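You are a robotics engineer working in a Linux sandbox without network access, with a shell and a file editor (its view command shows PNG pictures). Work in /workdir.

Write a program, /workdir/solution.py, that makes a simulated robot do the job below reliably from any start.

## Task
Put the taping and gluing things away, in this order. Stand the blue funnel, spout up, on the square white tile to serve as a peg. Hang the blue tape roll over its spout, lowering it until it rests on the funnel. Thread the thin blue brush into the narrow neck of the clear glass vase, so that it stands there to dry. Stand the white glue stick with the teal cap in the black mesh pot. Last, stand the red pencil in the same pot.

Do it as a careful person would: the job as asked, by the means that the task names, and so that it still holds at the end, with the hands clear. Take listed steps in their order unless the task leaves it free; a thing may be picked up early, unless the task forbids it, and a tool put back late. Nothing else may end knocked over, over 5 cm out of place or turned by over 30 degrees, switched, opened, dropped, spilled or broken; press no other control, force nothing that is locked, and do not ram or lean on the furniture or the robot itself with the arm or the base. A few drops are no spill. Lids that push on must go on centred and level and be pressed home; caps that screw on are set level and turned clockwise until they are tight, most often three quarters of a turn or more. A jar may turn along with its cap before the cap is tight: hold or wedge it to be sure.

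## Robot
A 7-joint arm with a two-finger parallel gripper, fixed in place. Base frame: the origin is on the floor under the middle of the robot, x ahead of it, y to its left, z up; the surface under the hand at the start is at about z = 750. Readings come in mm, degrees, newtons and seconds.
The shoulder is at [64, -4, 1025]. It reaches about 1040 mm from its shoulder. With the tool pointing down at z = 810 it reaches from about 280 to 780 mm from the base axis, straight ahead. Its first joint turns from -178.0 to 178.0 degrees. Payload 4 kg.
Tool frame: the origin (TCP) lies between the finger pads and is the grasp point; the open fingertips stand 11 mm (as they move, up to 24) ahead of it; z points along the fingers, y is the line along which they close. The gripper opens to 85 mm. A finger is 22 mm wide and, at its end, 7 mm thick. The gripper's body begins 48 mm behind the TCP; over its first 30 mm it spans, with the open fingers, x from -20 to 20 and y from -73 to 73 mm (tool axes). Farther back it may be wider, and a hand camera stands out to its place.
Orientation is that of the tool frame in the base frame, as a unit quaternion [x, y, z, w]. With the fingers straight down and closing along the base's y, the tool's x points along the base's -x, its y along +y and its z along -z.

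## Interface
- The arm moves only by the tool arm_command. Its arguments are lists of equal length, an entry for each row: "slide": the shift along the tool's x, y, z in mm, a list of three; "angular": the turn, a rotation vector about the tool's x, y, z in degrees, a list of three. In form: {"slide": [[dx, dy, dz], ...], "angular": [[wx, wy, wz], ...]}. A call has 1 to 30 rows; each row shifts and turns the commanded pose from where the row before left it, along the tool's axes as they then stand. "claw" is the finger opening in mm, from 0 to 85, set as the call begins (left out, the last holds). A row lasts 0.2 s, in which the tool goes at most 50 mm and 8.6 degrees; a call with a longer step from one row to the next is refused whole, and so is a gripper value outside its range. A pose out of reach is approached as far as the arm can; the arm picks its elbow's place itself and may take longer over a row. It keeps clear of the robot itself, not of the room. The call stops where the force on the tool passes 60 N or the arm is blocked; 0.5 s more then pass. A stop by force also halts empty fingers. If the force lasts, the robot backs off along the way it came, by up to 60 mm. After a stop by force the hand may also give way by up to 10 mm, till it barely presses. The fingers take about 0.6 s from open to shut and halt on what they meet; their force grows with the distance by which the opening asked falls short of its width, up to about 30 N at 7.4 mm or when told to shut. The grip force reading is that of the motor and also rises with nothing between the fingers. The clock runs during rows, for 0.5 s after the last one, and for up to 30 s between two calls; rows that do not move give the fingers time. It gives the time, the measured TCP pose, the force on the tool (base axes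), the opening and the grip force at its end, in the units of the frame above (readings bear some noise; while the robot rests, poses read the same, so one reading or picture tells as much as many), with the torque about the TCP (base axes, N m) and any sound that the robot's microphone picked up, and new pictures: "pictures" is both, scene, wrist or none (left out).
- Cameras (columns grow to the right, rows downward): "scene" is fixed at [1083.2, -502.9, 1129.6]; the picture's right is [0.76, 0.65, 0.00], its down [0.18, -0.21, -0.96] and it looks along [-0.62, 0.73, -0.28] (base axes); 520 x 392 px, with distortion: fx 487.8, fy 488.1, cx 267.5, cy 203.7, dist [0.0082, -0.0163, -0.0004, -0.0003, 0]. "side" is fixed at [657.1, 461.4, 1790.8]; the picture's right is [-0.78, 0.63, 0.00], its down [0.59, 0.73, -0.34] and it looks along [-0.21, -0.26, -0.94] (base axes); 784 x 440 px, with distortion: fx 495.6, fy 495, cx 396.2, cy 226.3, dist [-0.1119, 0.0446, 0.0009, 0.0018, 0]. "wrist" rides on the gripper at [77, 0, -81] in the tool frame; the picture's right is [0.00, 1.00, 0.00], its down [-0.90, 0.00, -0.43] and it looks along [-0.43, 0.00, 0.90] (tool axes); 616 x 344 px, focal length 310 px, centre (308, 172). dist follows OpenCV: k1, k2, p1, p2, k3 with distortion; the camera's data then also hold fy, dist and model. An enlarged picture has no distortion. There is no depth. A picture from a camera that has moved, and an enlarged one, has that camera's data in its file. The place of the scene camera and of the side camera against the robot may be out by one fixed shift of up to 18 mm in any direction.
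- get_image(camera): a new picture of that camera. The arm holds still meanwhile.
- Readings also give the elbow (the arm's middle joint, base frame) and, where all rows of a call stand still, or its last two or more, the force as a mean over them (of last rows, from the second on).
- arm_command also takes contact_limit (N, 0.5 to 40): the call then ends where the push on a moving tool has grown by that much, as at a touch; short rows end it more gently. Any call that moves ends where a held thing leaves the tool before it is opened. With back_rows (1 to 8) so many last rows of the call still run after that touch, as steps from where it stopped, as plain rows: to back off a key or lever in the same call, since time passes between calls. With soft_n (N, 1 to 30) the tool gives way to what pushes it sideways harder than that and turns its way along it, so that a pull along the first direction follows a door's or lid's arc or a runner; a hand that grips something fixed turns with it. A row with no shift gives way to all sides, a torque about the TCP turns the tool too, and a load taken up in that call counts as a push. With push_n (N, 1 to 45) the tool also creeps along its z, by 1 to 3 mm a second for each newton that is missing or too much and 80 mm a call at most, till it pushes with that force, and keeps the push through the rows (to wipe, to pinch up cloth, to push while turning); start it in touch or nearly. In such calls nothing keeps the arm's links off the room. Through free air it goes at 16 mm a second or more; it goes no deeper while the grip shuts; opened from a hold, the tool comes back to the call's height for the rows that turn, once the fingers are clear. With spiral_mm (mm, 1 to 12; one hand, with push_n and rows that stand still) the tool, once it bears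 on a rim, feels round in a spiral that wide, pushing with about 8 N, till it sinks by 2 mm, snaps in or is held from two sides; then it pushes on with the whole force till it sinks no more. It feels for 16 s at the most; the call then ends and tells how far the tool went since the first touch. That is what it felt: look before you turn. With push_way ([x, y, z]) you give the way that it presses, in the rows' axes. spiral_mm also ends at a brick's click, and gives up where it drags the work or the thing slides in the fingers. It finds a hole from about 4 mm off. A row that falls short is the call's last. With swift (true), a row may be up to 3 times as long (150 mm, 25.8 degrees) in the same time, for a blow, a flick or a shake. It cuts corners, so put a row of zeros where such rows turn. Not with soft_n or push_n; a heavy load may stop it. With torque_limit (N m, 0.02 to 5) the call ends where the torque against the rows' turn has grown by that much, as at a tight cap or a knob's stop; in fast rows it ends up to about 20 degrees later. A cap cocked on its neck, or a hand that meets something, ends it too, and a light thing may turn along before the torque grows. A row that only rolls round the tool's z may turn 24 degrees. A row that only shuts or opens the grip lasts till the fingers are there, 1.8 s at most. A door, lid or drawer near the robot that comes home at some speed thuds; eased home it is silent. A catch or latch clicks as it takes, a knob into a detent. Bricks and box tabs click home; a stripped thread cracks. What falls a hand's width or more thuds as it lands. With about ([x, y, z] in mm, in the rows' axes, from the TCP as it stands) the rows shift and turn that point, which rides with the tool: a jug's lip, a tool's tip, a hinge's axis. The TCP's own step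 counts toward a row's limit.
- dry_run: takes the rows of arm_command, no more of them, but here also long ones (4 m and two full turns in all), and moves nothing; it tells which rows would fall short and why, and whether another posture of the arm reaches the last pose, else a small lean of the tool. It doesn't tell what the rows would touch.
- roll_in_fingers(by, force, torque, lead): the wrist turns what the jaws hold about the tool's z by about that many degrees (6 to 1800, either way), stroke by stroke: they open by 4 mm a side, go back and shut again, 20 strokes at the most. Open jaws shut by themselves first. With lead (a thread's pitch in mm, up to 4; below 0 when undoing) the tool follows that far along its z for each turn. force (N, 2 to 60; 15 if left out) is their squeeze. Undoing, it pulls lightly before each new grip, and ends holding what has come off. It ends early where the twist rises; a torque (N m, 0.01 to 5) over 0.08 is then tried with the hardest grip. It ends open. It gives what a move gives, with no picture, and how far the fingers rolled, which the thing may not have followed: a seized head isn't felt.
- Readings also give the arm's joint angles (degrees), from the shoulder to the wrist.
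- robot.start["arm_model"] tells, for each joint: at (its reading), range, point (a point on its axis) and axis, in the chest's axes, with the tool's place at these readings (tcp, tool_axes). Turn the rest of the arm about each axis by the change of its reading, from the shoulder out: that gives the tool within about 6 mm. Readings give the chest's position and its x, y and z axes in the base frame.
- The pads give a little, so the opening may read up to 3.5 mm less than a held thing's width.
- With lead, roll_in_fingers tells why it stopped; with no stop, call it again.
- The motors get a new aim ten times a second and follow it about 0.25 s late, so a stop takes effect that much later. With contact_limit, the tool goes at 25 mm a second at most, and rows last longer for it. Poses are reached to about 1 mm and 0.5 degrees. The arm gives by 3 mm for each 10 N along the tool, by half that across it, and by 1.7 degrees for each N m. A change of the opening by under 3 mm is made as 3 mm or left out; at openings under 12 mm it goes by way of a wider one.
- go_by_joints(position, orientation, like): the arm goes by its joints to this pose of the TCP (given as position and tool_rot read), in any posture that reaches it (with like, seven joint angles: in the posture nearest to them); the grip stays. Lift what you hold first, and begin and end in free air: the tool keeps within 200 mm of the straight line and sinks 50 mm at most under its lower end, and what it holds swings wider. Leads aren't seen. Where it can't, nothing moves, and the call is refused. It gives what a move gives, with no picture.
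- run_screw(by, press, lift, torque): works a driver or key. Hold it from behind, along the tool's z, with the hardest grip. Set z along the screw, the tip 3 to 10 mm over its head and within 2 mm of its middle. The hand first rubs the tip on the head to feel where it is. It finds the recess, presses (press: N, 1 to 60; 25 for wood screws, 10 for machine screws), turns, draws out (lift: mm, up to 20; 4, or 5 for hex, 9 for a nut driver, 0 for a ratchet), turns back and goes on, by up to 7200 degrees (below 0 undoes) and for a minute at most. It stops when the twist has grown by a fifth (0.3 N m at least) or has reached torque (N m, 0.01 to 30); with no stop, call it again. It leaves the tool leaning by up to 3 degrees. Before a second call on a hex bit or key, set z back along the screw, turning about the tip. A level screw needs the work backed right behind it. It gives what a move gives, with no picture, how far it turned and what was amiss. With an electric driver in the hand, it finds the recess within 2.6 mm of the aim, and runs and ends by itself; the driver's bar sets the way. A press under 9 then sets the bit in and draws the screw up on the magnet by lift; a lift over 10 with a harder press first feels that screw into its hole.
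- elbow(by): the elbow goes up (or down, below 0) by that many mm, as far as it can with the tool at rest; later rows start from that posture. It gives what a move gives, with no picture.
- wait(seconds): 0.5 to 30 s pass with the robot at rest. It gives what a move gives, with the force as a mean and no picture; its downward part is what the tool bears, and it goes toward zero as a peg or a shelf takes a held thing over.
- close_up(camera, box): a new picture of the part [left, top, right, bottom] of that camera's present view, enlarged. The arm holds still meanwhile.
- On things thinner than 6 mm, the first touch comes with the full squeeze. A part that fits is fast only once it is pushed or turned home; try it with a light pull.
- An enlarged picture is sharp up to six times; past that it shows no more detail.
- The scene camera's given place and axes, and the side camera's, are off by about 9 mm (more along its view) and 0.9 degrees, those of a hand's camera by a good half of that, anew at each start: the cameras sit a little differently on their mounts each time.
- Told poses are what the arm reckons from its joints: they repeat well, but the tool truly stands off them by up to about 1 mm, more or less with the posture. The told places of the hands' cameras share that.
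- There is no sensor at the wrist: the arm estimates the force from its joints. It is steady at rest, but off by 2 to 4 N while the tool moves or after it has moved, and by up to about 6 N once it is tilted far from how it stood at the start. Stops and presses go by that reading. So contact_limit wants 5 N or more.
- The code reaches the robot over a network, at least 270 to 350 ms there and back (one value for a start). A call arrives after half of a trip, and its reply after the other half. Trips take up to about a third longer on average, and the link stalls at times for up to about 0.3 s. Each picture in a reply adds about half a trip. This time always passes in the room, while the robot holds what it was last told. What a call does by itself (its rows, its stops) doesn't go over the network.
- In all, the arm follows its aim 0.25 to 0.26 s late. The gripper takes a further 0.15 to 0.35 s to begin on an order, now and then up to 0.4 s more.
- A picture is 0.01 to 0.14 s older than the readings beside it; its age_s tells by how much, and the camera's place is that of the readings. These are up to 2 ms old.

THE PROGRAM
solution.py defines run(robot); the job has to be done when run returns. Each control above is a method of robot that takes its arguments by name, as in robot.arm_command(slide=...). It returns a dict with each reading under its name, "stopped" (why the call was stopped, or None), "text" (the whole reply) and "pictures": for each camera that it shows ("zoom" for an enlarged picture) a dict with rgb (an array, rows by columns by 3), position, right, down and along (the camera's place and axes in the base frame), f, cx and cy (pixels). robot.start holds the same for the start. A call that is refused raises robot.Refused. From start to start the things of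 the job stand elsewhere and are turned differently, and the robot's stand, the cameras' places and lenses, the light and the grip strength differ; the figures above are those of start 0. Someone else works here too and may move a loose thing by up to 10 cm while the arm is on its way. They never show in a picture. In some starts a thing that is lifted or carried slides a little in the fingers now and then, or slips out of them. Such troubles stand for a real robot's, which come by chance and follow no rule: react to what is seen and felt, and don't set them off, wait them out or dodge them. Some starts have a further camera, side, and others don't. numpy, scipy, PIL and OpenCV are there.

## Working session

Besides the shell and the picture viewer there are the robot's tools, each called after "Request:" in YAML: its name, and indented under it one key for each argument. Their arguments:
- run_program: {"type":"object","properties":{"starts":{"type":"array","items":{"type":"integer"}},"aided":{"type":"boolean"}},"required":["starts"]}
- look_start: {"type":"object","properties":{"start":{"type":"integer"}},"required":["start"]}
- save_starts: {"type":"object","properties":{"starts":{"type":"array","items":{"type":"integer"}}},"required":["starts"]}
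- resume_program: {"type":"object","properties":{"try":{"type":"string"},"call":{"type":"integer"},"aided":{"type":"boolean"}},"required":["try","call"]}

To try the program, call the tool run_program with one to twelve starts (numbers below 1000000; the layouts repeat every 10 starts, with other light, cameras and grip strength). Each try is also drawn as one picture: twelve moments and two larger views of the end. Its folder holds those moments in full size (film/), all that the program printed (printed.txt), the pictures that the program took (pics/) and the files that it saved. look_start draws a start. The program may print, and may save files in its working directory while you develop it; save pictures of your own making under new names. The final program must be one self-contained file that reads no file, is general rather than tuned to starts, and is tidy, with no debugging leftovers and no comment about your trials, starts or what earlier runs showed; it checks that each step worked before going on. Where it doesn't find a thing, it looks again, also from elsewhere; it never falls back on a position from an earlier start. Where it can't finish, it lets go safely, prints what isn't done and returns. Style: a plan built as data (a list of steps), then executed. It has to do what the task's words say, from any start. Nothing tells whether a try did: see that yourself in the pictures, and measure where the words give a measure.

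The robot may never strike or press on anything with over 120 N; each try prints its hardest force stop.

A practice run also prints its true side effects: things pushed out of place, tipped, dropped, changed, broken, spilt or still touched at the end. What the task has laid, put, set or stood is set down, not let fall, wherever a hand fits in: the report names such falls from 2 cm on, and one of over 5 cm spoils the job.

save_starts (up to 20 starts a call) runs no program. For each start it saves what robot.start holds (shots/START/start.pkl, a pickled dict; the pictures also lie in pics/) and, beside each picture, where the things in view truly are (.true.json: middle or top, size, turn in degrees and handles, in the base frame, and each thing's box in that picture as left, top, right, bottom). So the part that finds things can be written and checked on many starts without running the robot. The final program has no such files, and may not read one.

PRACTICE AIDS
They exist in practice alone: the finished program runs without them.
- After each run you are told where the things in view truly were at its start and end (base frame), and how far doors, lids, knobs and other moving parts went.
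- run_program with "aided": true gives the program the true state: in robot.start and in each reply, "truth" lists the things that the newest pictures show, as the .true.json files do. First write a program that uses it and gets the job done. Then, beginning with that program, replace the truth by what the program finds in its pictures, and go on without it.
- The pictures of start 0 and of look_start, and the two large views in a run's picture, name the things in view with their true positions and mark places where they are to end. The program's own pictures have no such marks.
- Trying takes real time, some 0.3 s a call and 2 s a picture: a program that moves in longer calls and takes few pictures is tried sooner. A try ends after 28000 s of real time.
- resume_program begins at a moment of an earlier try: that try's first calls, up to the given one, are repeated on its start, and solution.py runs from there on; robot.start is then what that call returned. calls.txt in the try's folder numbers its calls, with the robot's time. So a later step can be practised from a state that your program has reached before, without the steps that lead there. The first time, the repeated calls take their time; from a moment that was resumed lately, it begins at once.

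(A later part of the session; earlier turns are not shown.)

```bash
cd /workdir && wc -l parts/*.py dev/*.py && cat runs/006_start0/dbg.txt | tail -80
```

```text
   93 parts/10_geometry.py
   90 parts/20_kin.py
  193 parts/30_motion.py
  130 parts/40_view.py
  271 parts/50_shapes.py
  170 parts/60_eyes.py
  347 parts/70_job.py
   54 dev/base0.py
    8 dev/c1.py
   28 dev/col.py
   25 dev/common.py
   21 dev/d1.py
   23 dev/e1.py
   20 dev/g1.py
   12 dev/k0.py
   10 dev/k1.py
   25 dev/p1.py
   13 dev/show.py
    8 dev/sum.py
   34 dev/v1.py
    9 dev/v2.py
   80 dev/wrap.py
   31 dev/x1.py
   27 dev/x2.py
   31 dev/x3.py
 1753 total
[45 101s] lower F[282.1 406.3 854.4] z[   0.   -9. -100.] 14.0 -> 6.7 force [-1.4, -1.0, 0.2]
[46 102s] grip 48.4 -> 48.4 
[47 104s] == funnel_on_tile
[48 106s] grip 85 -> 85.1 
[51 109s] search funnel -> o[282.  404.9 758. ] ax(0,tilt 0.0) s0.61 [282.  404.9 820.5] TRUE [272.0, 405.0, 820.0] yaw 179.0 tilt 0 pic20
[53 111s] locate_tile  -> Tile(centre=array([283.1, 397.1, 758. ]), yaw=45, score=0.7136008143424988) 
[53 111s]   result True pic21
[53 111s] == hang_tape
[55 113s] search funnel -> o[282.2 404.7 758. ] ax(0,tilt 0.0) s0.61 [282.2 404.7 820.5] TRUE [272.0, 405.0, 820.0] yaw 179.0 tilt 0 pic22
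[58 118s] search tape -> o[385.3 190.5 750. ] ax(0,tilt 0.0) s0.70 [385.3 190.5 762.5] TRUE [385.0, 191.0, 762.0] yaw 20.0 tilt 0 pic23
[58 118s] plan_grasp tape funnel -> Way#58 F[398.  235.7 860.7] z[ 59. -26. -77.] q[  64.   32.    0.  124. -115.  -45.   36.] c9 
[61 128s] grip 42 -> 41.9 
[62 128s] search tape -> o[385.3 190.5 750. ] ax(0,tilt 0.0) s0.61 [385.3 190.5 762.5] TRUE [385.0, 191.0, 762.0] yaw 20.0 tilt 0 pic24
[65 134s] lower F[398.  235.7 790.7] z[ 59. -26. -77.] -> 0.9 force [-2.6, -2.2, -1.8]
[66 136s] grip 0 -> 16.0 
[67 138s] pick tape funnel -> None held o[-21.4  45.8  36.1] ax[ 64.4   0.3 -76.5] s0.61 mid[385.5 190.5 802.2] tilt 0.0 w16.0 TRUE [386.0, 190.0, 798.0] yaw 21.0 tilt 1 pic24
[71 144s] carry funnel -> None F[282.7 450.9 949.7] z[ 64. -11. -76.] q[  85.   34.   -3.   93. -134.  -67.   59.]
[72 144s] measure_hold  -> True held o[-23.2  45.8  39.2] ax[ 64.1   0.3 -76.8] s0.58 mid[282.9 404.3 917.4] tilt 0.4 w16.0 TRUE [283.0, 404.0, 916.0] yaw 36.0 tilt 1 pic25
[75 153s]    STOP arm_command stopped in row 5: the force on the tool changed by as much as was asked; the commanded pose now lies on the row's line, as far along as the tool got [282.1, 451.2, 842.0] [-2.9, -1.6, -0.9] 16.0
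[75 153s] lower F[282.4 451.2 829.9] z[ 63. -11. -77.] 14.0 -> 12.2 force [-2.9, -1.6, -0.9]
[76 154s] grip 23.0 -> 23.2 
[78 158s] == tape_on_funnel
[79 160s] grip 85 -> 85.1 
[81 162s]   result True pic26
[81 162s] == thread_brush
[83 167s] search vase -> o[589.1 199.9 750. ] ax(0,tilt 0.0) s0.36 [589.1 199.9 825. ] TRUE [589.0, 200.0, 825.0] yaw 64.0 tilt 0 pic27
[86 172s] search brush -> o[814.6 116.8 755. ] ax(-105,tilt 90.0) s0.71 [785.1   8.2 755. ] TRUE [786.0, 9.0, 755.0] yaw -105.0 tilt 0 pic28
[86 172s] plan_grasp brush vase -> Way#16 F[771.8 -34.3 854.9] z[   8.   -2. -100.] q[  -9.   65.  -25.   35. -155.  -78.   69.] c13 
[89 179s] grip 26 -> 25.9 
[90 179s] search brush -> o[813.6 116.7 755. ] ax(-105,tilt 90.0) s0.63 [784.8   8.  755. ] TRUE [786.0, 9.0, 755.0] yaw -105.0 tilt 0 pic29
[93 188s] lower F[771.7 -34.6 771.9] z[   8.   -2. -100.] -> 3.5 force [-1.8, -0.6, 5.2]
[95 190s] grip 0 -> 8.8 
[97 193s] pick brush vase -> None held o[-156.6    0.    20.6] ax[100.   -0.   -0.3] s0.63 mid[784.5   8.1 794.5] tilt 89.8 w8.8 TRUE [785.0, 9.0, 794.0] yaw -105.0 tilt 0 pic29
[103 205s]    REFUSED go_by_joints it found no way there; nothing moved
[103 205s] carry TROUBLE the move was refused: it found no way there; nothing moved
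[105 209s] carry vase -> None F[ 523.4  111.5 1091.8] z[50. 87. -0.] q[-27.  32.   0. 125. -93.  89. 157.]
[107 209s] measure_hold  -> True held o[-162.3    0.    23.1] ax[100.  -0.  -2.] s0.68 mid[ 533.8  129.5 1042. ] tilt 1.0 w8.5 TRUE [533.0, 129.0, 1045.0] yaw 79.0 tilt 90 pic31
[112 229s] carry vase -> None F[ 579.3  182.6 1097.4] z[50. 87. -2.] q[-15.  32.  -2. 119.  76. -80. -27.]
[114 231s] seen_shift o[589.1 199.9 750. ] ax(0,tilt 0.0) s0.36 8 -> o[589.5 200.  749.4] ax(0,tilt 0.0) s0.23 shift [ 0.4  0.1 -0.6] pic32
[115 231s] measure_hold  -> True held o[-162.1    0.    20.3] ax[100.   -0.   -0.9] s0.68 mid[ 587.5  197.9 1024.7] tilt 0.8 w8.5 TRUE [587.0, 198.0, 1028.0] yaw 56.0 tilt 88 pic33
[118 243s] lower F[579.7 183.6 918.7] z[50. 87. -1.] 14.0 -> 3.0 force [-3.7, -3.3, 3.9]
[119 245s] grip 26.5 -> 26.8 
[120 246s] == brush_in_vase
[121 248s] grip 85 -> 85.1 
[124 252s] search vase -> None  TRUE [589.0, 200.0, 825.0] yaw 64.0 tilt 0 pic34
[124 252s] find_inside o[594.6 209.4 761.1] ax(-120,tilt 4.4) s0.60 [590.4 202.  873.3]
[124 252s]   result True pic34
[124 252s] == stand_glue
[127 258s] search pot -> o[ 748.5 -190.9  750. ] ax(0,tilt 0.0) s0.56 [ 748.5 -190.9  799. ] TRUE [749.0, -190.0, 799.0] yaw 47.0 tilt 0 pic35
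[130 263s] search glue -> o[444.3 103.3 750. ] ax(0,tilt 0.0) s0.63 [444.3 103.3 798.5] TRUE [444.0, 103.0, 798.0] yaw -77.0 tilt 0 pic36
[130 263s] plan_grasp glue pot -> Way#79 F[444.3 103.3 916. ] z[-11.  39. -91.] q[ -3.  25.   0. 106. 153. -60. -57.] c11 
[132 267s] grip 52 -> 52.4 
[133 267s] search glue -> o[444.7 102.9 750. ] ax(0,tilt 0.0) s0.63 [444.7 102.9 798.5] TRUE [444.0, 103.0, 798.0] yaw -77.0 tilt 0 pic37
[136 272s] lower F[444.7 102.9 851. ] z[-11.  39. -91.] -> 1.1 force [-0.6, -0.2, 2.3]
[137 274s] grip 0 -> 24.5 
[138 275s] pick glue pot -> None held o[-40.8   0.   91.7] ax[ 40.4   0.  -91.5] s0.63 mid[444.6 102.6 839.4] tilt 0.3 w24.5 TRUE [444.0, 103.0, 840.0] yaw -77.0 tilt 0 pic37
[141 283s] carry pot -> None F[ 760.3 -193.3  975.2] z[ 31.  26. -92.] q[ -22.   56.    8.   34.  152.  -81. -112.]
[143 283s] measure_hold  -> True held o[-41.1   0.   93. ] ax[ 40.4   0.  -91.5] s0.48 mid[ 760.2 -193.3  922.1] tilt 0.1 w24.5 TRUE [760.0, -193.0, 923.0] yaw -142.0 tilt 0 pic39
[146 287s] carry pot -> None F[ 759.4 -194.3  976.9] z[ 32.  26. -91.] q[ -22.   55.    9.   36.  150.  -80. -111.]
[149 296s]    STOP arm_command stopped in row 8: the force on the tool changed by as much as was asked; the commanded pose now lies on the row's line, as far along as the tool got [759.9, -194.5, 864.7] [-3.4, -1.9, -0.2] 24.5
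[149 296s] lower F[ 760.  -194.1  850.6] z[ 31.  26. -91.] 14.0 -> 14.1 force [-3.4, -1.9, -0.2]
[150 297s] grip 33.5 -> 33.1 
[151 299s] == glue_in_pot
[152 301s] grip 85 -> 85.1 
[154 303s] search pot -> o[ 753.5 -191.9  750. ] ax(0,tilt 0.0) s0.57 [ 753.5 -191.9  799. ] TRUE [753.0, -191.0, 799.0] yaw 45.0 tilt 0 pic40
[154 303s] find_inside o[ 774.5 -183.9  753.6] ax(-136,tilt 9.1) s0.49 [ 769.  -189.2  801.4]
[154 303s]   result True pic40
[154 303s] == stand_pencil
[156 306s] search pot -> o[ 752.7 -191.3  750. ] ax(0,tilt 0.0) s0.52 [ 752.7 -191.3  799. ] TRUE [753.0, -191.0, 799.0] yaw 45.0 tilt 0 pic41
[158 310s] search pencil -> o[503.  25. 754.] ax(6,tilt 90.0) s0.70 [590.5  34.2 754. ] TRUE [590.0, 34.0, 754.0] yaw 6.0 tilt 0 pic42
[158 310s] plan_grasp pencil pot -> Way#14 F[641.2  39.5 854. ] z[   0.    0. -100.] q[ 4. 47.  0. 72. -0. 61.  2.] c8 
[162 325s] grip 26 -> 25.6 
[163 325s] search pencil -> o[503.6  24.8 754. ] ax(6,tilt 90.0) s0.70 [591.1  34.  754. ] TRUE [590.0, 34.0, 754.0] yaw 6.0 tilt 0 pic43
[166 332s]    STOP arm_command stopped in row 8: the force on the tool changed by as much as was asked; the commanded pose now lies on the row's line, as far along as the tool got [641.7, 38.5, 774.2] [-0.2, -2.5, 2.0] 25.6
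[166 332s] lower F[641.9  39.3 771. ] z[   0.    0. -100.] -> 3.3 force [-0.2, -2.5, 2.0]
[168 335s] grip 0 -> 7.6 
[169 337s] pick pencil pot -> None held o[-139.1    0.    20.5] ax[100.   -0.    0.4] s0.70 mid[591.3  34.3 793.7] tilt 90.0 w7.2 TRUE [591.0, 33.0, 766.0] yaw 7.0 tilt 25 pic43
[170 338s]    STOP arm_command stopped in row 1: the held thing left the tool; the commanded pose is now the measured one [642.7, 35.3, 818.5] [-1.3, -0.5, -0.1] 0.0
[173 347s] carry TROUBLE the pencil slipped out
[173 347s] real 364 s cpu 35
```

```bash
cd /workdir && cat parts/10_geometry.py parts/20_kin.py parts/30_motion.py
```

```text
"""Put the taping and gluing things away.

The hand camera is calibrated on the table top, every thing is found by matching
its known shape to the pictures, and the steps of PLAN are carried out in order,
each one checked by a fresh look. Units are millimetres, degrees and newtons.
"""
from dataclasses import dataclass, field
from itertools import product

import cv2
import numpy as np
from scipy.optimize import least_squares
from scipy.spatial.transform import Rotation

UP = np.array([0.0, 0.0, 1.0])
TABLE = 750.0


class Trouble(Exception):
    """A try at a step has failed; the step may be tried again."""


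# ---------------------------------------------------------------- geometry

def unit(v):
    v = np.asarray(v, float)
    return v / np.maximum(np.linalg.norm(v, axis=-1, keepdims=True), 1e-9)


def heading(angle):
    """Level unit vector(s) at a compass angle."""
    a = np.radians(angle)
    return np.stack([np.cos(a), np.sin(a), np.zeros_like(a)], -1)


def azimuth(v):
    return np.degrees(np.arctan2(v[..., 1], v[..., 0]))


def angle_between(a, b):
    return np.degrees(np.arccos(np.clip(np.sum(unit(a) * unit(b), -1), -1, 1)))


def level_distance(a, b):
    return float(np.hypot(*(np.asarray(a) - b)[:2]))


def turn(axis, angle):
    """Rotation matrices about one axis."""
    x, y, z = unit(axis)
    k = np.array([[0, -z, y], [z, 0, -x], [-y, x, 0]])
    a = np.radians(np.asarray(angle, float))[..., None, None]
    return np.eye(3) + np.sin(a) * k + (1 - np.cos(a)) * (k @ k)


def pointing(yaw, pitch=0.0, roll=0.0):
    """Tool pointing down with its camera on the side `yaw`.

    A positive pitch swings the fingers toward that side, which puts the camera
    on top; roll leans the tool about the level line toward that side.
    """
    return turn(UP, yaw) @ turn([1, 0, 0], roll) @ turn([0, 1, 0], -pitch) @ np.diag([1.0, -1, -1])


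def pose(position, rotation):
    out = np.eye(4)
    out[:3, :3], out[:3, 3] = rotation, position
    return out


def shifted(frame, by):
    return pose(frame[:3, 3] + by, frame[:3, :3])


def apply(frame, points):
    return points @ np.swapaxes(frame[..., :3, :3], -1, -2) + (
        frame[..., :3, 3] if np.ndim(points) == 1 else frame[..., None, :3, 3])


def turn_between(a, b):
    """Rotation vector (degrees, in a's axes) that leads from pose a to pose b."""
    return Rotation.from_matrix(a[:3, :3].T @ b[:3, :3]).as_rotvec(degrees=True)


def straight(a, b, step=40.0, angle=8.0):
    """Poses along the straight way from a to b, both included."""
    shift, spin = b[:3, 3] - a[:3, 3], turn_between(a, b)
    count = int(max(1, np.ceil(np.linalg.norm(shift) / step), np.ceil(np.linalg.norm(spin) / angle)))
    return np.array([pose(a[:3, 3] + s * shift,
                          a[:3, :3] @ Rotation.from_rotvec(s * spin, degrees=True).as_matrix())
                     for s in np.linspace(0, 1, count + 1)])


# ---------------------------------------------------------------- the arm's model

def finger_reach(opening):
    """How far the fingertips stand ahead of the TCP."""
    return 24.0 - 13.0 * (opening / 85.0) ** 2.4


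def hand_balls(opening):
    """Balls (x, y, z, radius, height needed over the table) that cover the hand."""
    half, tip = opening / 2, finger_reach(opening)
    balls = [(0, 0, -65, 23, 45), (0, 25, -85, 23, 45), (0, -25, -85, 23, 45),
             (0, 0, -122, 40, 65), (-42, 0, -103, 25, 48), (60, 0, -113, 15, 40),
             (82, 0, -101, 24, 48), (58, 22, -152, 28, 55), (58, -22, -152, 28, 55)]
    balls += [(0, 0, z, 44, 80) for z in (-165, -205, -245)] + [(0, 0, -305, 58, 100)]
    for side in (-1, 1):
        balls += [(x, side * (half + 6), tip - back, 8, -99) for x in (-5, 5) for back in (7, 19, 31)]
        balls += [(0, side * (half + 14), tip - 48, 17, 20), (0, side * (37 + 0.5 * half), -42, 18, 30),
                  (0, side * (51 + 0.2 * half), -68, 20, 40)]
    return np.array(balls, float)


class Kinematics:
    """Forward and inverse kinematics of the shoulder-elbow-wrist arm.

    A posture is fixed by the upper arm's twist (joint 3) and the side to which
    the wrist bends (the sign of joint 6).
    """

    def __init__(self, start):
        model = start["arm_model"]
        self.chest = np.array(start["chest position"], float)
        self.at, self.axes = np.array(model["at"]), np.array(model["axis"])
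        self.points = np.array(model["point"]) + self.chest
        self.range = np.array(model["range"])
        self.tool = pose(np.array(model["tcp"]) + self.chest, np.array(model["tool_axes"]).T)
        self.upright, joints = self.forward(np.zeros(7))
        self.shoulder = np.array([*joints[0, :2], joints[1, 2]])
        self.upper, self.fore = joints[3, 2] - joints[1, 2], joints[5, 2] - joints[3, 2]
        self.hand = self.upright[2, 3] - joints[5, 2]

    def forward(self, q):
        """Tool pose(s) and the places of the seven joints."""
        frame, joints = np.broadcast_to(np.eye(4), q.shape[:-1] + (4, 4)), []
        for i, (axis, point) in enumerate(zip(self.axes, self.points)):
            joints.append(apply(frame, point))
            link = np.zeros(frame.shape)
            link[..., :3, :3] = turn(axis, q[..., i] - self.at[i])
            link[..., :3, 3], link[..., 3, 3] = point - link[..., :3, :3] @ point, 1
            frame = frame @ link
        return frame @ self.tool, np.stack(joints, -2)

    def inverse(self, frames, twist, side):
        """Joint angles for the poses; out of reach, the elbow comes out straight."""
        wrist = frames[..., :3, 3] - self.hand * frames[..., :3, 2] - self.shoulder
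        twist = np.broadcast_to(np.radians(twist), wrist.shape[:-1])
        for last in (False, True):
            span = np.sum(wrist ** 2, -1) - self.upper ** 2 - self.fore ** 2
            elbow = np.arccos(np.clip(span / (2 * self.upper * self.fore), -1, 1))
            x, y = self.fore * np.sin(elbow) * np.cos(twist), -self.fore * np.sin(elbow) * np.sin(twist)
            z = self.upper + self.fore * np.cos(elbow)
            lean = np.arccos(np.clip(wrist[..., 2] / np.hypot(x, z), -1, 1)) - np.arctan2(x, z)
            pan = np.arctan2(wrist[..., 1], wrist[..., 0]) - np.arctan2(y, x * np.cos(lean) + z * np.sin(lean))
            arm = np.degrees([pan, lean, twist, elbow])
            forearm = turn(UP, arm[0]) @ turn([0, 1, 0], arm[1]) @ turn(-UP, arm[2]) @ turn([0, 1, 0], arm[3])
            m = np.swapaxes(forearm, -1, -2) @ frames[..., :3, :3] @ self.upright[:3, :3].T
            rest = np.degrees([-np.arctan2(side * m[..., 1, 2], side * m[..., 0, 2]),
                               side * np.arccos(np.clip(m[..., 2, 2], -1, 1)),
                               -np.arctan2(side * m[..., 2, 1], -side * m[..., 2, 0])])
            q = np.stack([*arm, *rest], -1)
            if not last:
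                miss = frames[..., :3, 3] - self.forward(q)[0][..., :3, 3]
                wrist = wrist + miss * (elbow > 0)[..., None]
        return q

    def slack(self, q):
        """Degrees left to the nearest joint limit, stretched elbow or straight wrist."""
        room = np.minimum(q - self.range[:, 0], self.range[:, 1] - q)
        room[..., 0] = np.minimum(room[..., 0], 135 - np.abs(q[..., 0]))
        room[..., 3] = np.minimum(room[..., 3], q[..., 3] - 6)
        return np.minimum(room.min(-1), np.abs(q[..., 5]) - 8)

    def balls(self, q, hand):
        """Centres of the hand's balls and of balls along the arm, with radii and heights needed."""
        frames, joints = self.forward(q)
        arm = [joints[..., a, :] + s * (joints[..., a + 2, :] - joints[..., a, :])
               for a, shares in ((1, (0.6, 0.8)), (3, (0.0, 0.2, 0.4, 0.6, 0.8))) for s in shares]
        centres = np.concatenate([apply(frames, hand[:, :3]), np.stack(arm, -2)], -2)
        return centres, np.append(hand[:, 3], [60] * 7), np.append(hand[:, 4], [150] * 7)


# ---------------------------------------------------------------- motion

@dataclass
class Way:
    """Tool poses to be run through in a straight line, and the posture to begin them in."""
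    frames: np.ndarray
    joints: np.ndarray
    cost: float
    index: int


class Arm:
    """Moves the arm among the known things without touching them."""

    POSTURES = list(product((0, -25, 25, -50, 50, -75, 75), (1, -1)))

    def __init__(self, robot, things):
        self.robot, self.things = robot, things
        self.reply = robot.start
        self.model = Kinematics(robot.start)
        self.load = np.zeros((0, 5))

    @property
    def frame(self):
        return pose(self.reply["position"], Rotation.from_quat(self.reply["tool_rot"]).as_matrix())

    @property
    def joints(self):
        return np.array(self.reply["joint angles"], float)

    @property
    def opening(self):
        return self.reply["width"]

    def clearance(self, q, hand, ignore=()):
        """Least gap between the arm and the table or the things on it."""
        centres, radii, heights = self.model.balls(q, hand)
        gap = (centres[..., 2] - TABLE - heights).min(-1) + 15
        for name, thing in self.things.items():
            if name not in ignore:
                gap = np.minimum(gap, (thing.distance(centres) - radii).min(-1))
        return gap

    def in_the_way(self, q, hand, eye, points):
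        """Whether the arm hides the points (one for each posture) from a camera."""
        centres, radii, _ = self.model.balls(q, hand)
        sight = (points - eye)[:, None]
        share = np.clip(np.sum((centres - eye) * sight, -1) / np.sum(sight ** 2, -1), 0, 1)
        return (np.linalg.norm(eye + share[..., None] * sight - centres, axis=-1) < radii + 15).any(-1)

    def rate(self, options, opening, ignore=(), extra=0.0, shown=None):
        """For each option (a row of poses), its best Way; the cost is infinite where there is none.

        `shown` is a camera's place and points of the tool frame that it should see at the first pose.
        """
        options = np.asarray(options)
        hand, costs, firsts = hand_balls(opening), [], []
        for twist, side in self.POSTURES:
            q = self.model.inverse(options, twist, side)
            slack = self.model.slack(q).min(-1)
            good = (slack > 2) & (np.abs(np.diff(q, axis=1)).max((1, 2), initial=0) < 60)
            gap = np.full(len(q), -1.0)
            if good.any():
                gap[good] = self.clearance(q[good], hand, ignore).min(-1)
            cost = (0.12 * np.maximum(20 - slack, 0) ** 2 + 0.06 * np.maximum(30 - gap, 0) ** 2
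                    + 0.1 * abs(twist) + 0.04 * np.abs(q[:, 0] - self.joints).max(-1) + extra)
            for point in shown[1] if shown else ():
                cost = cost + 40 * self.in_the_way(q[:, 0], hand, shown[0], apply(options[:, 0], point))
            costs.append(np.where(gap > 2, cost, np.inf))
            firsts.append(q[:, 0])
        best = np.argmin(costs, 0)
        return [Way(options[i], firsts[b][i], costs[b][i], i) for i, b in enumerate(best)]

    def choose(self, options, opening, ignore=(), extra=0.0, shown=None):
        way = min(self.rate(options, opening, ignore, extra, shown), key=lambda w: w.cost)
        if not np.isfinite(way.cost):
            raise Trouble("no clear posture reaches the place")
        return way

    def follow(self, frames, **options):
        """Run through the poses; returns why the arm stopped, or None."""
        for first in range(0, len(frames), 30):
            part = [self.frame, *frames[first:first + 30]]
            slide = [(a[:3, :3].T @ (b[:3, 3] - a[:3, 3])).tolist() for a, b in zip(part, part[1:])]
            angular = [turn_between(a, b).tolist() for a, b in zip(part, part[1:])]
            self.reply = self.robot.arm_command(slide=slide, angular=angular, **options)
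            if self.reply["stopped"]:
                return self.reply["stopped"]
        return None

    def line(self, goal, step=35.0, **options):
        return self.follow(straight(self.frame, goal, step, 7.0)[1:], **options)

    def reach(self, goal, step=35.0):
        """Go straight to a pose, and make sure of having got there."""
        for allowed in (1.5, 3.0):
            stopped = self.line(goal, step)
            if stopped:
                raise Trouble(f"the arm stopped: {stopped}")
            if np.linalg.norm(self.frame[:3, 3] - goal[:3, 3]) < allowed:
                return
        raise Trouble("the arm fell short")

    def lower(self, goal, slow=12.0, limit=6.0):
        """Go straight toward a pose, its last part slowly, until a touch; returns the way that is left."""
        def left():
            return float(np.linalg.norm(goal[:3, 3] - self.frame[:3, 3]))

        stopped = None
        if left() > slow + 3:
            near = shifted(goal, slow * unit(self.frame[:3, 3] - goal[:3, 3]))
            stopped = self.line(near, 5.0, contact_limit=limit + 2)
        if not stopped:
            stopped = self.line(goal, 1.2, contact_limit=limit)
        return left()

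    def grip(self, opening):
        self.reply = self.robot.arm_command(slide=[[0, 0, 0]], angular=[[0, 0, 0]], claw=float(opening))
        return self.opening

    def posture_along(self, frames, first, last):
        """Joint angles along a straight way between two postures, or None if the arm can't follow it."""
        side = np.sign(last[5])
        q = self.model.inverse(frames, np.linspace(first[2], last[2], len(frames)), side)
        smooth = np.abs(np.diff([first, *q, last], axis=0)).max() < 25
        return q if smooth and self.model.slack(q).min() > 0 else None

    def raised(self, frame, q, lift):
        """The pose raised by `lift`, drawn in toward the shoulder where the reach asks for it."""
        inward = -heading(azimuth(frame[:3, 3] - self.model.shoulder))
        for pull in (0, 0.3, 0.6) if lift else ():
            frames = straight(frame, shifted(frame, lift * (UP + pull * inward)), 20)
            path = self.model.inverse(frames, q[2], np.sign(q[5]))
            if self.posture_along(frames, q, path[-1]) is not None:
                return frames[-1], path
        return (None, None) if lift else (frame, q[None])

    def route(self, goal, joints):
        """The lowest clear route to a posture: up, across (straight or by joints), and down."""
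        hand = np.vstack([hand_balls(self.opening), self.load])
        ends = self.clearance(np.array([self.joints, joints]), hand).min()
        lifts, routes = (0, 30, 70, 120, 180, 250), []
        ups = [self.raised(self.frame, self.joints, lift) for lift in lifts]
        downs = [self.raised(goal, joints, lift) for lift in lifts]
        for (lift_a, (a, up)), (lift_b, (b, down)) in product(zip(lifts, ups), zip(lifts, downs)):
            if a is None or b is None:
                continue
            sweep = np.linspace(up[-1], down[-1], int(np.abs(up[-1] - down[-1]).max() / 2) + 2)
            for by_joints, across in ((False, self.posture_along(straight(a, b, 15, 4), up[-1], down[-1])),
                                      (True, sweep)):
                if across is not None:
                    gap = self.clearance(across, hand).min()
                    gap_ends = self.clearance(np.vstack([up, down]), hand).min()
                    if gap > min(ends - 2, 8) and gap_ends > min(ends - 2, 5):
                        cost = lift_a + lift_b + 150 * by_joints + 12 * max(35 - gap, 0)
                        routes.append((cost, a, b, across if by_joints else None))
        if not routes:
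            raise Trouble("no clear route")
        return min(routes, key=lambda r: r[0])[1:]

    def swing(self, path, goal):
        """Go along a path of joint angles in a few legs, ending at the pose `goal`."""
        legs = int(np.abs(path[-1] - path[0]).max() / 70) + 1
        for leg in range(1, legs + 1):
            q = path[(len(path) - 1) * leg // legs]
            frame = goal if leg == legs else self.model.forward(q)[0]
            try:
                self.reply = self.robot.go_by_joints(
                    position=frame[:3, 3].tolist(), like=q.tolist(),
                    orientation=Rotation.from_matrix(frame[:3, :3]).as_quat().tolist())
            except self.robot.Refused as refusal:
                if leg == legs:
                    raise Trouble(f"the move was refused: {refusal}") from None
            if self.reply["stopped"]:
                raise Trouble(f"the arm stopped: {self.reply['stopped']}")

    def travel(self, way):
        """Go through free air to the first pose of a Way, in its posture."""
        goal = way.frames[0]
        above_here, above_goal, sweep = self.route(goal, way.joints)
        if level_distance(above_here[:3, 3], self.frame[:3, 3]) + above_here[2, 3] - self.frame[2, 3] > 5:
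            self.reach(above_here)
        if sweep is None:
            self.line(above_goal)
        else:
            self.swing(sweep, above_goal)
        wanted = self.model.inverse(above_goal, way.joints[2], np.sign(way.joints[5]))
        if np.abs(self.joints - wanted).max() > 10:
            self.swing(np.array([self.joints, wanted]), above_goal)
        if np.linalg.norm(self.frame[:3, 3] - goal[:3, 3]) > 1.5:
            self.reach(goal)
```

```bash
cd /workdir && cat parts/70_job.py dev/wrap.py build.sh
```

```text
# ---------------------------------------------------------------- grasps
# Each function lists ways to take a thing as (kind, tool pose, cost). Grasps of one
# kind hold the thing alike, so they leave the same choices for setting it down.

def top_grasps(thing, height):
    """From above, with the TCP on an upright thing's axis."""
    return [(pitch, pose(thing.at(height), pointing(yaw, pitch)), 0.25 * abs(pitch))
            for pitch in (-15, 0, 12, 24, 34) for yaw in range(0, 360, 15)]


def wall_grasps(thing):
    """By the top of a ring's wall, the hand leaning along the wall so that a peg can pass beside it."""
    grasps = []
    for side, yaw in product((-90, 90), range(0, 360, 12)):
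        rotation = pointing(yaw, 40)
        corner = thing.at(thing.shape.length - 9.5) + 46.5 * heading(yaw + side)
        grasps.append((side, pose(corner - rotation @ [-11, 0, finger_reach(18)], rotation), 0))
    return grasps


def lying_grasps(thing, bare):
    """Across a lying thing, fingertips on the ground, leaving its first `bare` mm free."""
    radius, grasps = thing.shape.radius, []
    tips = np.array(list(product((-11, 11), (-radius - 7, radius + 7), [finger_reach(2 * radius)])))
    for side, lean, roll in product((0, 180), (-12, -6, 0, 8, 18, 30), (0, -5, 5, -9, 9, -13, 13)):
        rotation = pointing(azimuth(thing.axis) + side, lean if side else -lean, roll)
        corners = tips @ rotation.T
        height = thing.origin[2] - radius - corners[:, 2].min()
        position = thing.at(bare - (corners @ thing.axis).min())
        across = np.cross(UP, thing.axis)
        position = position + across * (height - thing.origin[2]) * (rotation[:, 2] @ across) / rotation[2, 2]
        cost = 0.3 * abs(lean) + 0.18 * roll ** 2 + 12 * bool(side)
        grasps.append(((side, lean), pose([*position[:2], height], rotation), cost))
    return grasps


@dataclass
class Handling:
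    """How a thing is taken, and where in its holder it goes."""
    grasps: object
    opening: float
    width: tuple
    hover: float


HANDLING = {
    "funnel": Handling(lambda t: top_grasps(t, 104), 48, (8, 22), 70),
    "tape": Handling(wall_grasps, 42, (13, 25), 70),
    "brush": Handling(lambda t: lying_grasps(t, 146), 26, (3, 12), 80),
    "glue": Handling(lambda t: top_grasps(t, 101), 52, (19, 29), 65),
    "pencil": Handling(lambda t: lying_grasps(t, 128), 26, (3, 11), 80),
}


def load_balls(held):
    """Balls that cover a held thing, in the form of hand_balls."""
    balls = []
    across = unit(np.cross(held.axis, [0, 1, 0]))
    for radius, low, high in held.shape.solid:
        for height in np.linspace(low, high, int((high - low) / 15) + 2):
            if radius < 20:
                balls.append((*held.at(height), radius, radius))
            else:
                balls += [(*(held.at(height) + (radius - 8) * turn(held.axis, a) @ across), 10, 10)
                          for a in range(0, 360, 30)]
    return np.array(balls)


def stood_up(held, foot, rotation):
    """The tool pose nearest to `rotation` that has the held thing upright with its foot at a point."""
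    righting = Rotation.align_vectors(UP, rotation @ held.axis)[0].as_matrix()
    return pose(foot - righting @ rotation @ held.origin, righting @ rotation)


def upright_ways(held, feet):
    """For each heading of the hand, the poses that take the upright thing's foot through the points."""
    rotation = stood_up(held, feet[0], np.eye(3))[:3, :3]
    return np.array([[pose(foot - r @ held.origin, r) for foot in feet]
                     for r in turn(UP, np.arange(0, 360, 10)) @ rotation])


# ---------------------------------------------------------------- the job

class Job:
    VASE_FLOOR, POT_FLOOR, TAPE_SEAT = 10.5, 3.0, 31.0

    def __init__(self, robot):
        self.things = {}
        self.arm = Arm(robot, self.things)
        self.eyes = Eyes(robot, self.arm, self.things)
        self.name = self.held = self.taken = None

    # ---- taking and letting go

    def plan_grasp(self, name, feet, holder):
        """The best way down to a thing, among the grasps with which it can then go through `feet`."""
        thing, handling = self.things[name], HANDLING[name]
        kinds, frames, costs = zip(*handling.grasps(thing))
        onward = {}
        for kind, frame in zip(kinds, frames):
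            if kind not in onward:
                ways = upright_ways(thing.moved(np.linalg.inv(frame)), feet)
                onward[kind] = min(w.cost for w in self.arm.rate(ways, handling.width[1], (name, holder)))
        options = [[shifted(frame, share * handling.hover * UP) for share in (1, 0.5, 0)] for frame in frames]
        return self.arm.choose(options, handling.opening, (name,), np.add(costs, [onward[k] for k in kinds]))

    def approach(self, name, feet, holder):
        """Bring the open hand over a thing, following it if it is moved; returns the grasp."""
        arm, eyes = self.arm, self.eyes
        eyes.locate(name)
        for _ in range(5):
            planned = self.things[name]
            way = self.plan_grasp(name, feet, holder)
            arm.travel(way)
            arm.grip(HANDLING[name].opening)
            seen = eyes.spot(name, eyes.snap())
            if not seen:
                eyes.locate(name)
            elif np.linalg.norm(seen.middle - planned.middle) < 8 and angle_between(seen.axis, planned.axis) < 4:
                return HANDLING[name].grasps(seen)[way.index][1]
        raise Trouble(f"the {name} doesn't stay in one place")

    def pick(self, name, feet, holder):
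        arm, handling = self.arm, HANDLING[name]
        grasp = self.approach(name, feet, holder)
        thing = self.things[name]
        arm.reach(shifted(grasp, 0.6 * handling.hover * UP))
        if thing.upright:
            if arm.lower(grasp, slow=0) > 3:
                raise Trouble(f"the fingers met something over the {name}")
        else:
            if arm.lower(shifted(grasp, -3 * UP), slow=9) > 9:
                raise Trouble(f"the fingers met something beside the {name}")
            arm.line(shifted(arm.frame, 0.8 * UP))
        width = arm.grip(0)
        if not handling.width[0] < width < handling.width[1]:
            raise Trouble(f"the fingers missed the {name}")
        self.name, self.taken = name, arm.frame
        self.held = self.things.pop(name).moved(np.linalg.inv(arm.frame))
        if name != "tape":
            self.held.origin[1], self.held.axis = 0, unit(self.held.axis * [1, 0, 1])
        arm.load = load_balls(self.held)
        arm.reach(shifted(arm.frame, 40 * UP), 15)
        self.check_hold()

    def check_hold(self):
        if self.arm.opening < HANDLING[self.name].width[0]:
            raise Trouble(f"the {self.name} slipped out")

    def forget_load(self):
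        self.things[self.name] = self.held.moved(self.arm.frame)
        self.name, self.held, self.arm.load = None, None, np.zeros((0, 5))

    def release(self, gap, *retreats):
        """Open the fingers by `gap`, then draw the hand off along the shifts."""
        self.arm.grip(self.arm.opening + gap)
        self.forget_load()
        for shift in retreats:
            self.arm.line(shifted(self.arm.frame, shift), 12)

    # ---- carrying

    def held_points(self):
        return [self.held.at(share * self.held.shape.length) for share in (0, 0.4)]

    def side_on(self, ways):
        """For each way, the angle between the scene camera's sight and the line along which the fingers close."""
        sight = (ways[:, 0, :3, 3] - self.eyes.scene.position) * [1, 1, 0]
        return 90 - np.abs(90 - angle_between(sight, ways[:, 0, :3, 1]))

    def carry(self, feet, holder, watched=False):
        """Bring the held thing upright to the first of the points, in a posture that reaches them all."""
        ways = upright_ways(self.held, feet)
        extra = 0.012 * np.maximum(self.side_on(ways) - 20, 0) ** 2 if watched else 0
        shown = (self.eyes.scene.position, self.held_points()) if watched else None
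        self.arm.travel(self.arm.choose(ways, self.arm.opening + 10, (holder,), extra, shown))
        self.check_hold()

    def steer(self, foot):
        """Put the held thing upright with its foot at a nearby point."""
        self.arm.reach(stood_up(self.held, foot, self.arm.frame[:3, :3]), 15)

    def set_down(self, foot, early, slow=14.0):
        """Lower the held thing until it bears; it may do so up to `early` mm above the point."""
        left = self.arm.lower(stood_up(self.held, foot - 4 * UP, self.arm.frame[:3, :3]), slow)
        self.check_hold()
        if left > early + 4:
            raise Trouble(f"the {self.name} met something on its way down")

    def measure_hold(self, views):
        """Update how the thing sits in the fingers: between the pads it can slide and swivel."""
        frame = self.arm.frame
        thing, normal = self.held.moved(frame), frame[:3, 1]
        grip = (apply(frame, np.array([0, 0, 16.0])) - thing.origin) @ thing.axis
        grid = np.array(list(product(np.arange(-24, 25, 4), np.arange(-9, 10, 3), np.arange(-25, 26, 1))), float)
        axes = turn(normal, grid[:, 2]) @ thing.axis
        origins = thing.at(grip) + (grid[:, :1] - grip) * axes + grid[:, 1:2] * np.cross(normal, thing.axis)
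        best = np.argmax(thing.shape.score(views, origins, axes, 1.8) - np.linalg.norm(grid, axis=1) / 500)
        seen = refine(Thing(thing.shape, origins[best], axes[best]), views, frame[:3, [0, 2]].T, [normal], 2.0)
        if seen.score < 0.7 * thing.shape.enough:
            return False
        self.held = seen.moved(np.linalg.inv(frame))
        self.arm.load = load_balls(self.held)
        return True

    def scene_of_load(self, below=0.0):
        thing = self.held.moved(self.arm.frame)
        return self.eyes.scene_snap(np.array([thing.at(-below), thing.at(thing.shape.length)]), 25)

    def inspect(self, feet, holder):
        """Carry the held thing to where the scene camera sees it from the side, near its goal, and measure it."""
        scene = self.eyes.scene
        depth = (feet[0] - scene.position) @ scene.camera[:3, 2]
        inward = unit((scene.position + depth * scene.camera[:3, 2] - feet[0]) * [1, 1, 0])
        for shift in (0, 90, 180, 270):
            foot = feet[0] + shift * inward
            foot[2] = max(foot[2], TABLE + 185) if shift else foot[2]
            reaches = foot + np.array([[0, 0, -30], [0, 0, 130], [35, 35, 0], [-35, -35, 0], [35, -35, 0], [-35, 35, 0]])
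            if not scene.sees(reaches).all() or any(t.distance(foot) < 20 for t in self.things.values()):
                continue
            try:
                self.carry([foot] if shift else feet, holder, watched=True)
            except Trouble:
                self.check_hold()
                continue
            if self.measure_hold([self.scene_of_load(), self.eyes.snap()]):
                return
        if not self.measure_hold([self.eyes.snap()]):
            raise Trouble(f"the {self.name} can't be seen in the hand")

    # ---- the steps

    def stand_funnel(self):
        seat = self.eyes.locate_tile().centre
        feet = [seat + 35 * UP, seat]
        self.pick("funnel", feet, None)
        self.carry(feet, None)
        self.measure_hold([self.eyes.snap()])
        self.steer(seat + 25 * UP)
        self.set_down(seat, early=15)
        self.release(30, 60 * UP)

    def funnel_on_tile(self):
        self.arm.grip(85)
        funnel = self.eyes.locate("funnel")
        return self.eyes.locate_tile().margin(funnel.origin) > 62

    def hang_tape(self):
        def feet():
            return [self.things["funnel"].at(h) for h in (150, 90, self.TAPE_SEAT)]

        self.eyes.locate("funnel")
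        self.pick("tape", feet(), "funnel")
        self.carry(feet(), "funnel")
        self.measure_hold([self.eyes.snap()])
        self.steer(feet()[0])
        self.set_down(feet()[-1], early=12)
        self.release(7, 25 * UP, -70 * self.arm.frame[:3, 2])

    def tape_on_funnel(self):
        self.arm.grip(85)
        seat = self.things["funnel"].at(self.TAPE_SEAT)
        view = self.eyes.look_at(seat, 280, 20)
        tape = refine(find_standing(SHAPES["tape"], [view], patch(seat, 30, 3.0)), [view], np.eye(3), LEVEL)
        if tape.score < tape.shape.enough or level_distance(tape.origin, seat) > 15:
            return False
        self.things["tape"] = tape
        return True

    def thread_brush(self):
        def feet():
            return [self.things["vase"].at(h) for h in (185, 100, self.VASE_FLOOR)]

        self.eyes.locate("vase")
        self.pick("brush", feet(), "vase")
        self.inspect(feet(), "vase")
        self.carry(feet(), "vase", watched=True)
        vase = self.things["vase"]
        self.steer(vase.at(162))
        view = self.scene_of_load(below=80)
        seen = self.eyes.seen_shift(vase, view, 8)
        view.correct(np.linalg.inv(view.told) @ shifted(view.camera, vase.origin - seen.origin))
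        self.measure_hold([view, self.eyes.snap()])
        self.steer(vase.at(158))
        self.set_down(feet()[-1], early=10)
        self.release(18, -50 * self.arm.frame[:3, 2])

    def brush_in_vase(self):
        return self.stands_in("brush", "vase", self.VASE_FLOOR, 16, 5)

    def stands_in(self, name, holder, floor, foot_radius, mouth_radius):
        self.arm.grip(85)
        view = self.eyes.look_at(self.things[holder].at(110), 330, 40)
        seen = self.eyes.spot(holder, view) or self.things[holder]
        thing = find_inside(SHAPES[name], [view], seen, floor, foot_radius, mouth_radius)
        self.things[name] = thing
        return True

    def stand_glue(self):
        def feet():
            return [self.things["pot"].at(h) + offset for h in (125, 60, self.POT_FLOOR)]

        offset = 12 * heading(azimuth(self.eyes.locate("pot").origin - self.eyes.base))
        self.pick("glue", feet(), "pot")
        self.inspect(feet(), "pot")
        self.carry(feet(), "pot")
        self.steer(feet()[0] - 15 * UP)
        self.set_down(feet()[-1], early=15)
        self.release(9, 45 * UP)

    def glue_in_pot(self):
        return self.stands_in("glue", "pot", self.POT_FLOOR, 26, 26)

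    def stand_pencil(self):
        def feet():
            return [self.things["pot"].at(h) + offset for h in (135, 60, self.POT_FLOOR)]

        pot = self.eyes.locate("pot")
        offset = 19 * unit((pot.origin - self.things["glue"].middle) * [1, 1, 0])
        self.pick("pencil", feet(), "pot")
        self.inspect(feet(), "pot")
        self.carry(feet(), "pot")
        self.steer(feet()[0] - 20 * UP)
        self.set_down(feet()[-1], early=15)
        self.release(18, -50 * self.arm.frame[:3, 2])

    def pencil_in_pot(self):
        return self.stands_in("pencil", "pot", self.POT_FLOOR, 34, 34)


PLAN = [("stand the funnel on the tile", Job.stand_funnel, Job.funnel_on_tile),
        ("hang the tape over the funnel", Job.hang_tape, Job.tape_on_funnel),
        ("thread the brush into the vase", Job.thread_brush, Job.brush_in_vase),
        ("stand the glue stick in the pot", Job.stand_glue, Job.glue_in_pot),
        ("stand the pencil in the pot", Job.stand_pencil, Job.pencil_in_pot)]


def run(robot):
    job = Job(robot)
    job.eyes.survey()
    for words, do, check in PLAN:
        try:
            do(job)
            print(words, check(job))
        except Trouble as trouble:
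            print(words, "failed:", trouble)
            return


# ---- development wrapper
import pickle as _pk, os as _os, traceback as _tb, time as _time
np.set_printoptions(precision=1,suppress=True,linewidth=200)
_LOG=[]; _TXT=open('dbg.txt','w'); _S={'t':0,'n':0,'truth':{}, 'tag':''}
_NAMES={'funnel':'funnel','masking tape':'tape','bud vase':'vase','glue stick':'glue','pencil':'pencil','glue brush':'brush','pen pot':'pot'}
def dbg(*a): print('[%d %.0fs]'%(_S['n'],_S['t']),*a,file=_TXT,flush=True)
def _fmt(t):
    if isinstance(t,Thing): return 'o%s ax(%.0f,tilt %.1f) s%.2f'%(t.origin,azimuth(t.axis),angle_between(t.axis,UP),t.score)
    if isinstance(t,np.ndarray) and t.shape==(4,4): return 'F%s z%s'%(t[:3,3],np.round(t[:3,2]*100))
    if isinstance(t,Way): return 'Way#%d %s q%s c%.0f'%(t.index,_fmt(t.frames[0]),np.round(t.joints),t.cost)
    if isinstance(t,(str,float,int,bool,np.bool_,Tile,type(None))) or (isinstance(t,np.ndarray) and t.size<4): return '%.1f'%t if isinstance(t,float) else str(t)
    return '.'
class _Robot:
    def __init__(s,r): s.r=r; s.start=r.start; s.Refused=r.Refused; s.note(r.start,'start')
    def note(s,rep,k):
        _S['t']=rep.get('t',_S['t'])
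        for t in rep.get('truth') or []:
            n=_NAMES.get(t['name'])
            if n: _S['truth'][n]=t
        if rep.get('stopped'): dbg('   STOP',k,rep['stopped'][:170],rep.get('position'),rep.get('contact_force'),rep.get('width'))
        for l in rep.get('text','').split('\n'):
            if k!='start' and (l.startswith('out of reach') or 'sound' in l or 'heard' in l): dbg('   NOTE',l[:200])
        for c,p in (rep.get('pictures') or {}).items():
            a=_S.get('arm')
            _LOG.append(dict(tag='%d %s'%(_S['n'],_S['tag']),cam=c,pic=p,frame=a.frame if a else None,w=a.opening if a else 85,truth=rep.get('truth')))
    def __getattr__(s,k):
        def call(**kw):
            _S['n']+=1
            try: rep=getattr(s.r,k)(**kw)
            except s.r.Refused as e: dbg('   REFUSED',k,str(e)[:200]); raise
            s.note(rep,k); return rep
        return call
def _trace(cls,name,after=None,top=False):
    f=getattr(cls,name)
    def g(self,*a,**k):
        if top: _S['tag']=name; dbg('==',name)
        try: r=f(self,*a,**k)
        except Trouble as e: dbg(name,'TROUBLE',e); raise
        dbg(name,' '.join(_fmt(x) for x in a if _fmt(x)!='.'),'->',_fmt(r),after(self,a,r) if after else ''); return r
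    setattr(cls,name,g)
def _true(n):
    t=_S['truth'].get(n); return 'TRUE %s yaw %s tilt %s'%(t['centre'],t['yaw'],t['tilt']) if t else ''
def _held(j,a,r):
    if not j.held: return ''
    w=j.held.moved(j.arm.frame); return 'held o%s ax%s s%.2f mid%s tilt %.1f w%.1f %s pic%d'%(j.held.origin,j.held.axis*100,j.held.score,w.middle,angle_between(w.axis,UP),j.arm.opening,_true(j.name),len(_LOG)-1)
_trace(Eyes,'search',lambda s,a,r:'%s %s pic%d'%(r.middle if r else '',_true(a[0]),len(_LOG)-1))
_trace(Eyes,'seen_shift',lambda s,a,r:'shift %s pic%d'%(r.origin-a[0].origin,len(_LOG)-1))
_trace(Eyes,'locate_tile'); _trace(Job,'plan_grasp'); _trace(Job,'pick',_held); _trace(Job,'measure_hold',_held)
_trace(Job,'carry',lambda s,a,r:'%s q%s'%(_fmt(s.arm.frame),np.round(s.arm.joints)))
_trace(Arm,'lower',lambda s,a,r:'force %s'%s.reply['contact_force']); _trace(Arm,'grip')
_trace(Eyes,'calibrate_scene',lambda s,a,r:'%s hand %s'%(s.scene_error[:3,3],s.hand_error[:3,3]))
for _n in _EXTRA if '_EXTRA' in globals() else (): _trace(Job,_n)
def _top(f):
    def g(j,*a):
        _S['tag']=f.__name__; dbg('==',f.__name__); r=f(j,*a)
        if r is not None: dbg('  result',r,'pic%d'%(len(_LOG)-1))
        return r
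    return g
_fi=find_inside
def find_inside(*a,**k):
    r=_fi(*a,**k); dbg('find_inside',_fmt(r),r.middle); return r
if isinstance(PLAN[0],tuple): PLAN=[(p[0],_top(p[1]),_top(p[2])) for p in PLAN]
else:
    for _p in PLAN: _p.do,_p.check=_top(_p.do),_top(_p.check)
_ai=Arm.__init__
def _init(s,*a): _ai(s,*a); _S['arm']=s
Arm.__init__=_init
_ei=Eyes.__init__
def _einit(s,*a): _ei(s,*a); _S['eyes']=s
Eyes.__init__=_einit
_run=run
def run(robot):
    t=_time.time()
    try: _run(_Robot(robot))
    finally:
        e=_S.get('eyes')
        _LOG[0]['errors']=(e.hand_error,e.scene_error) if e else None
        _pk.dump(_LOG,open('log.pkl','wb')); dbg('real %.0f s cpu %.0f'%(_time.time()-t,_time.process_time()))
#!/bin/bash
# build.sh [dev]: solution.py from parts/, with the logging wrapper if asked
cd /workdir; cat parts/*.py > solution.py; [ "$1" = dev ] && cat dev/wrap.py >> solution.py; python3 -c "import ast;ast.parse(open('/workdir/solution.py').read())"
```

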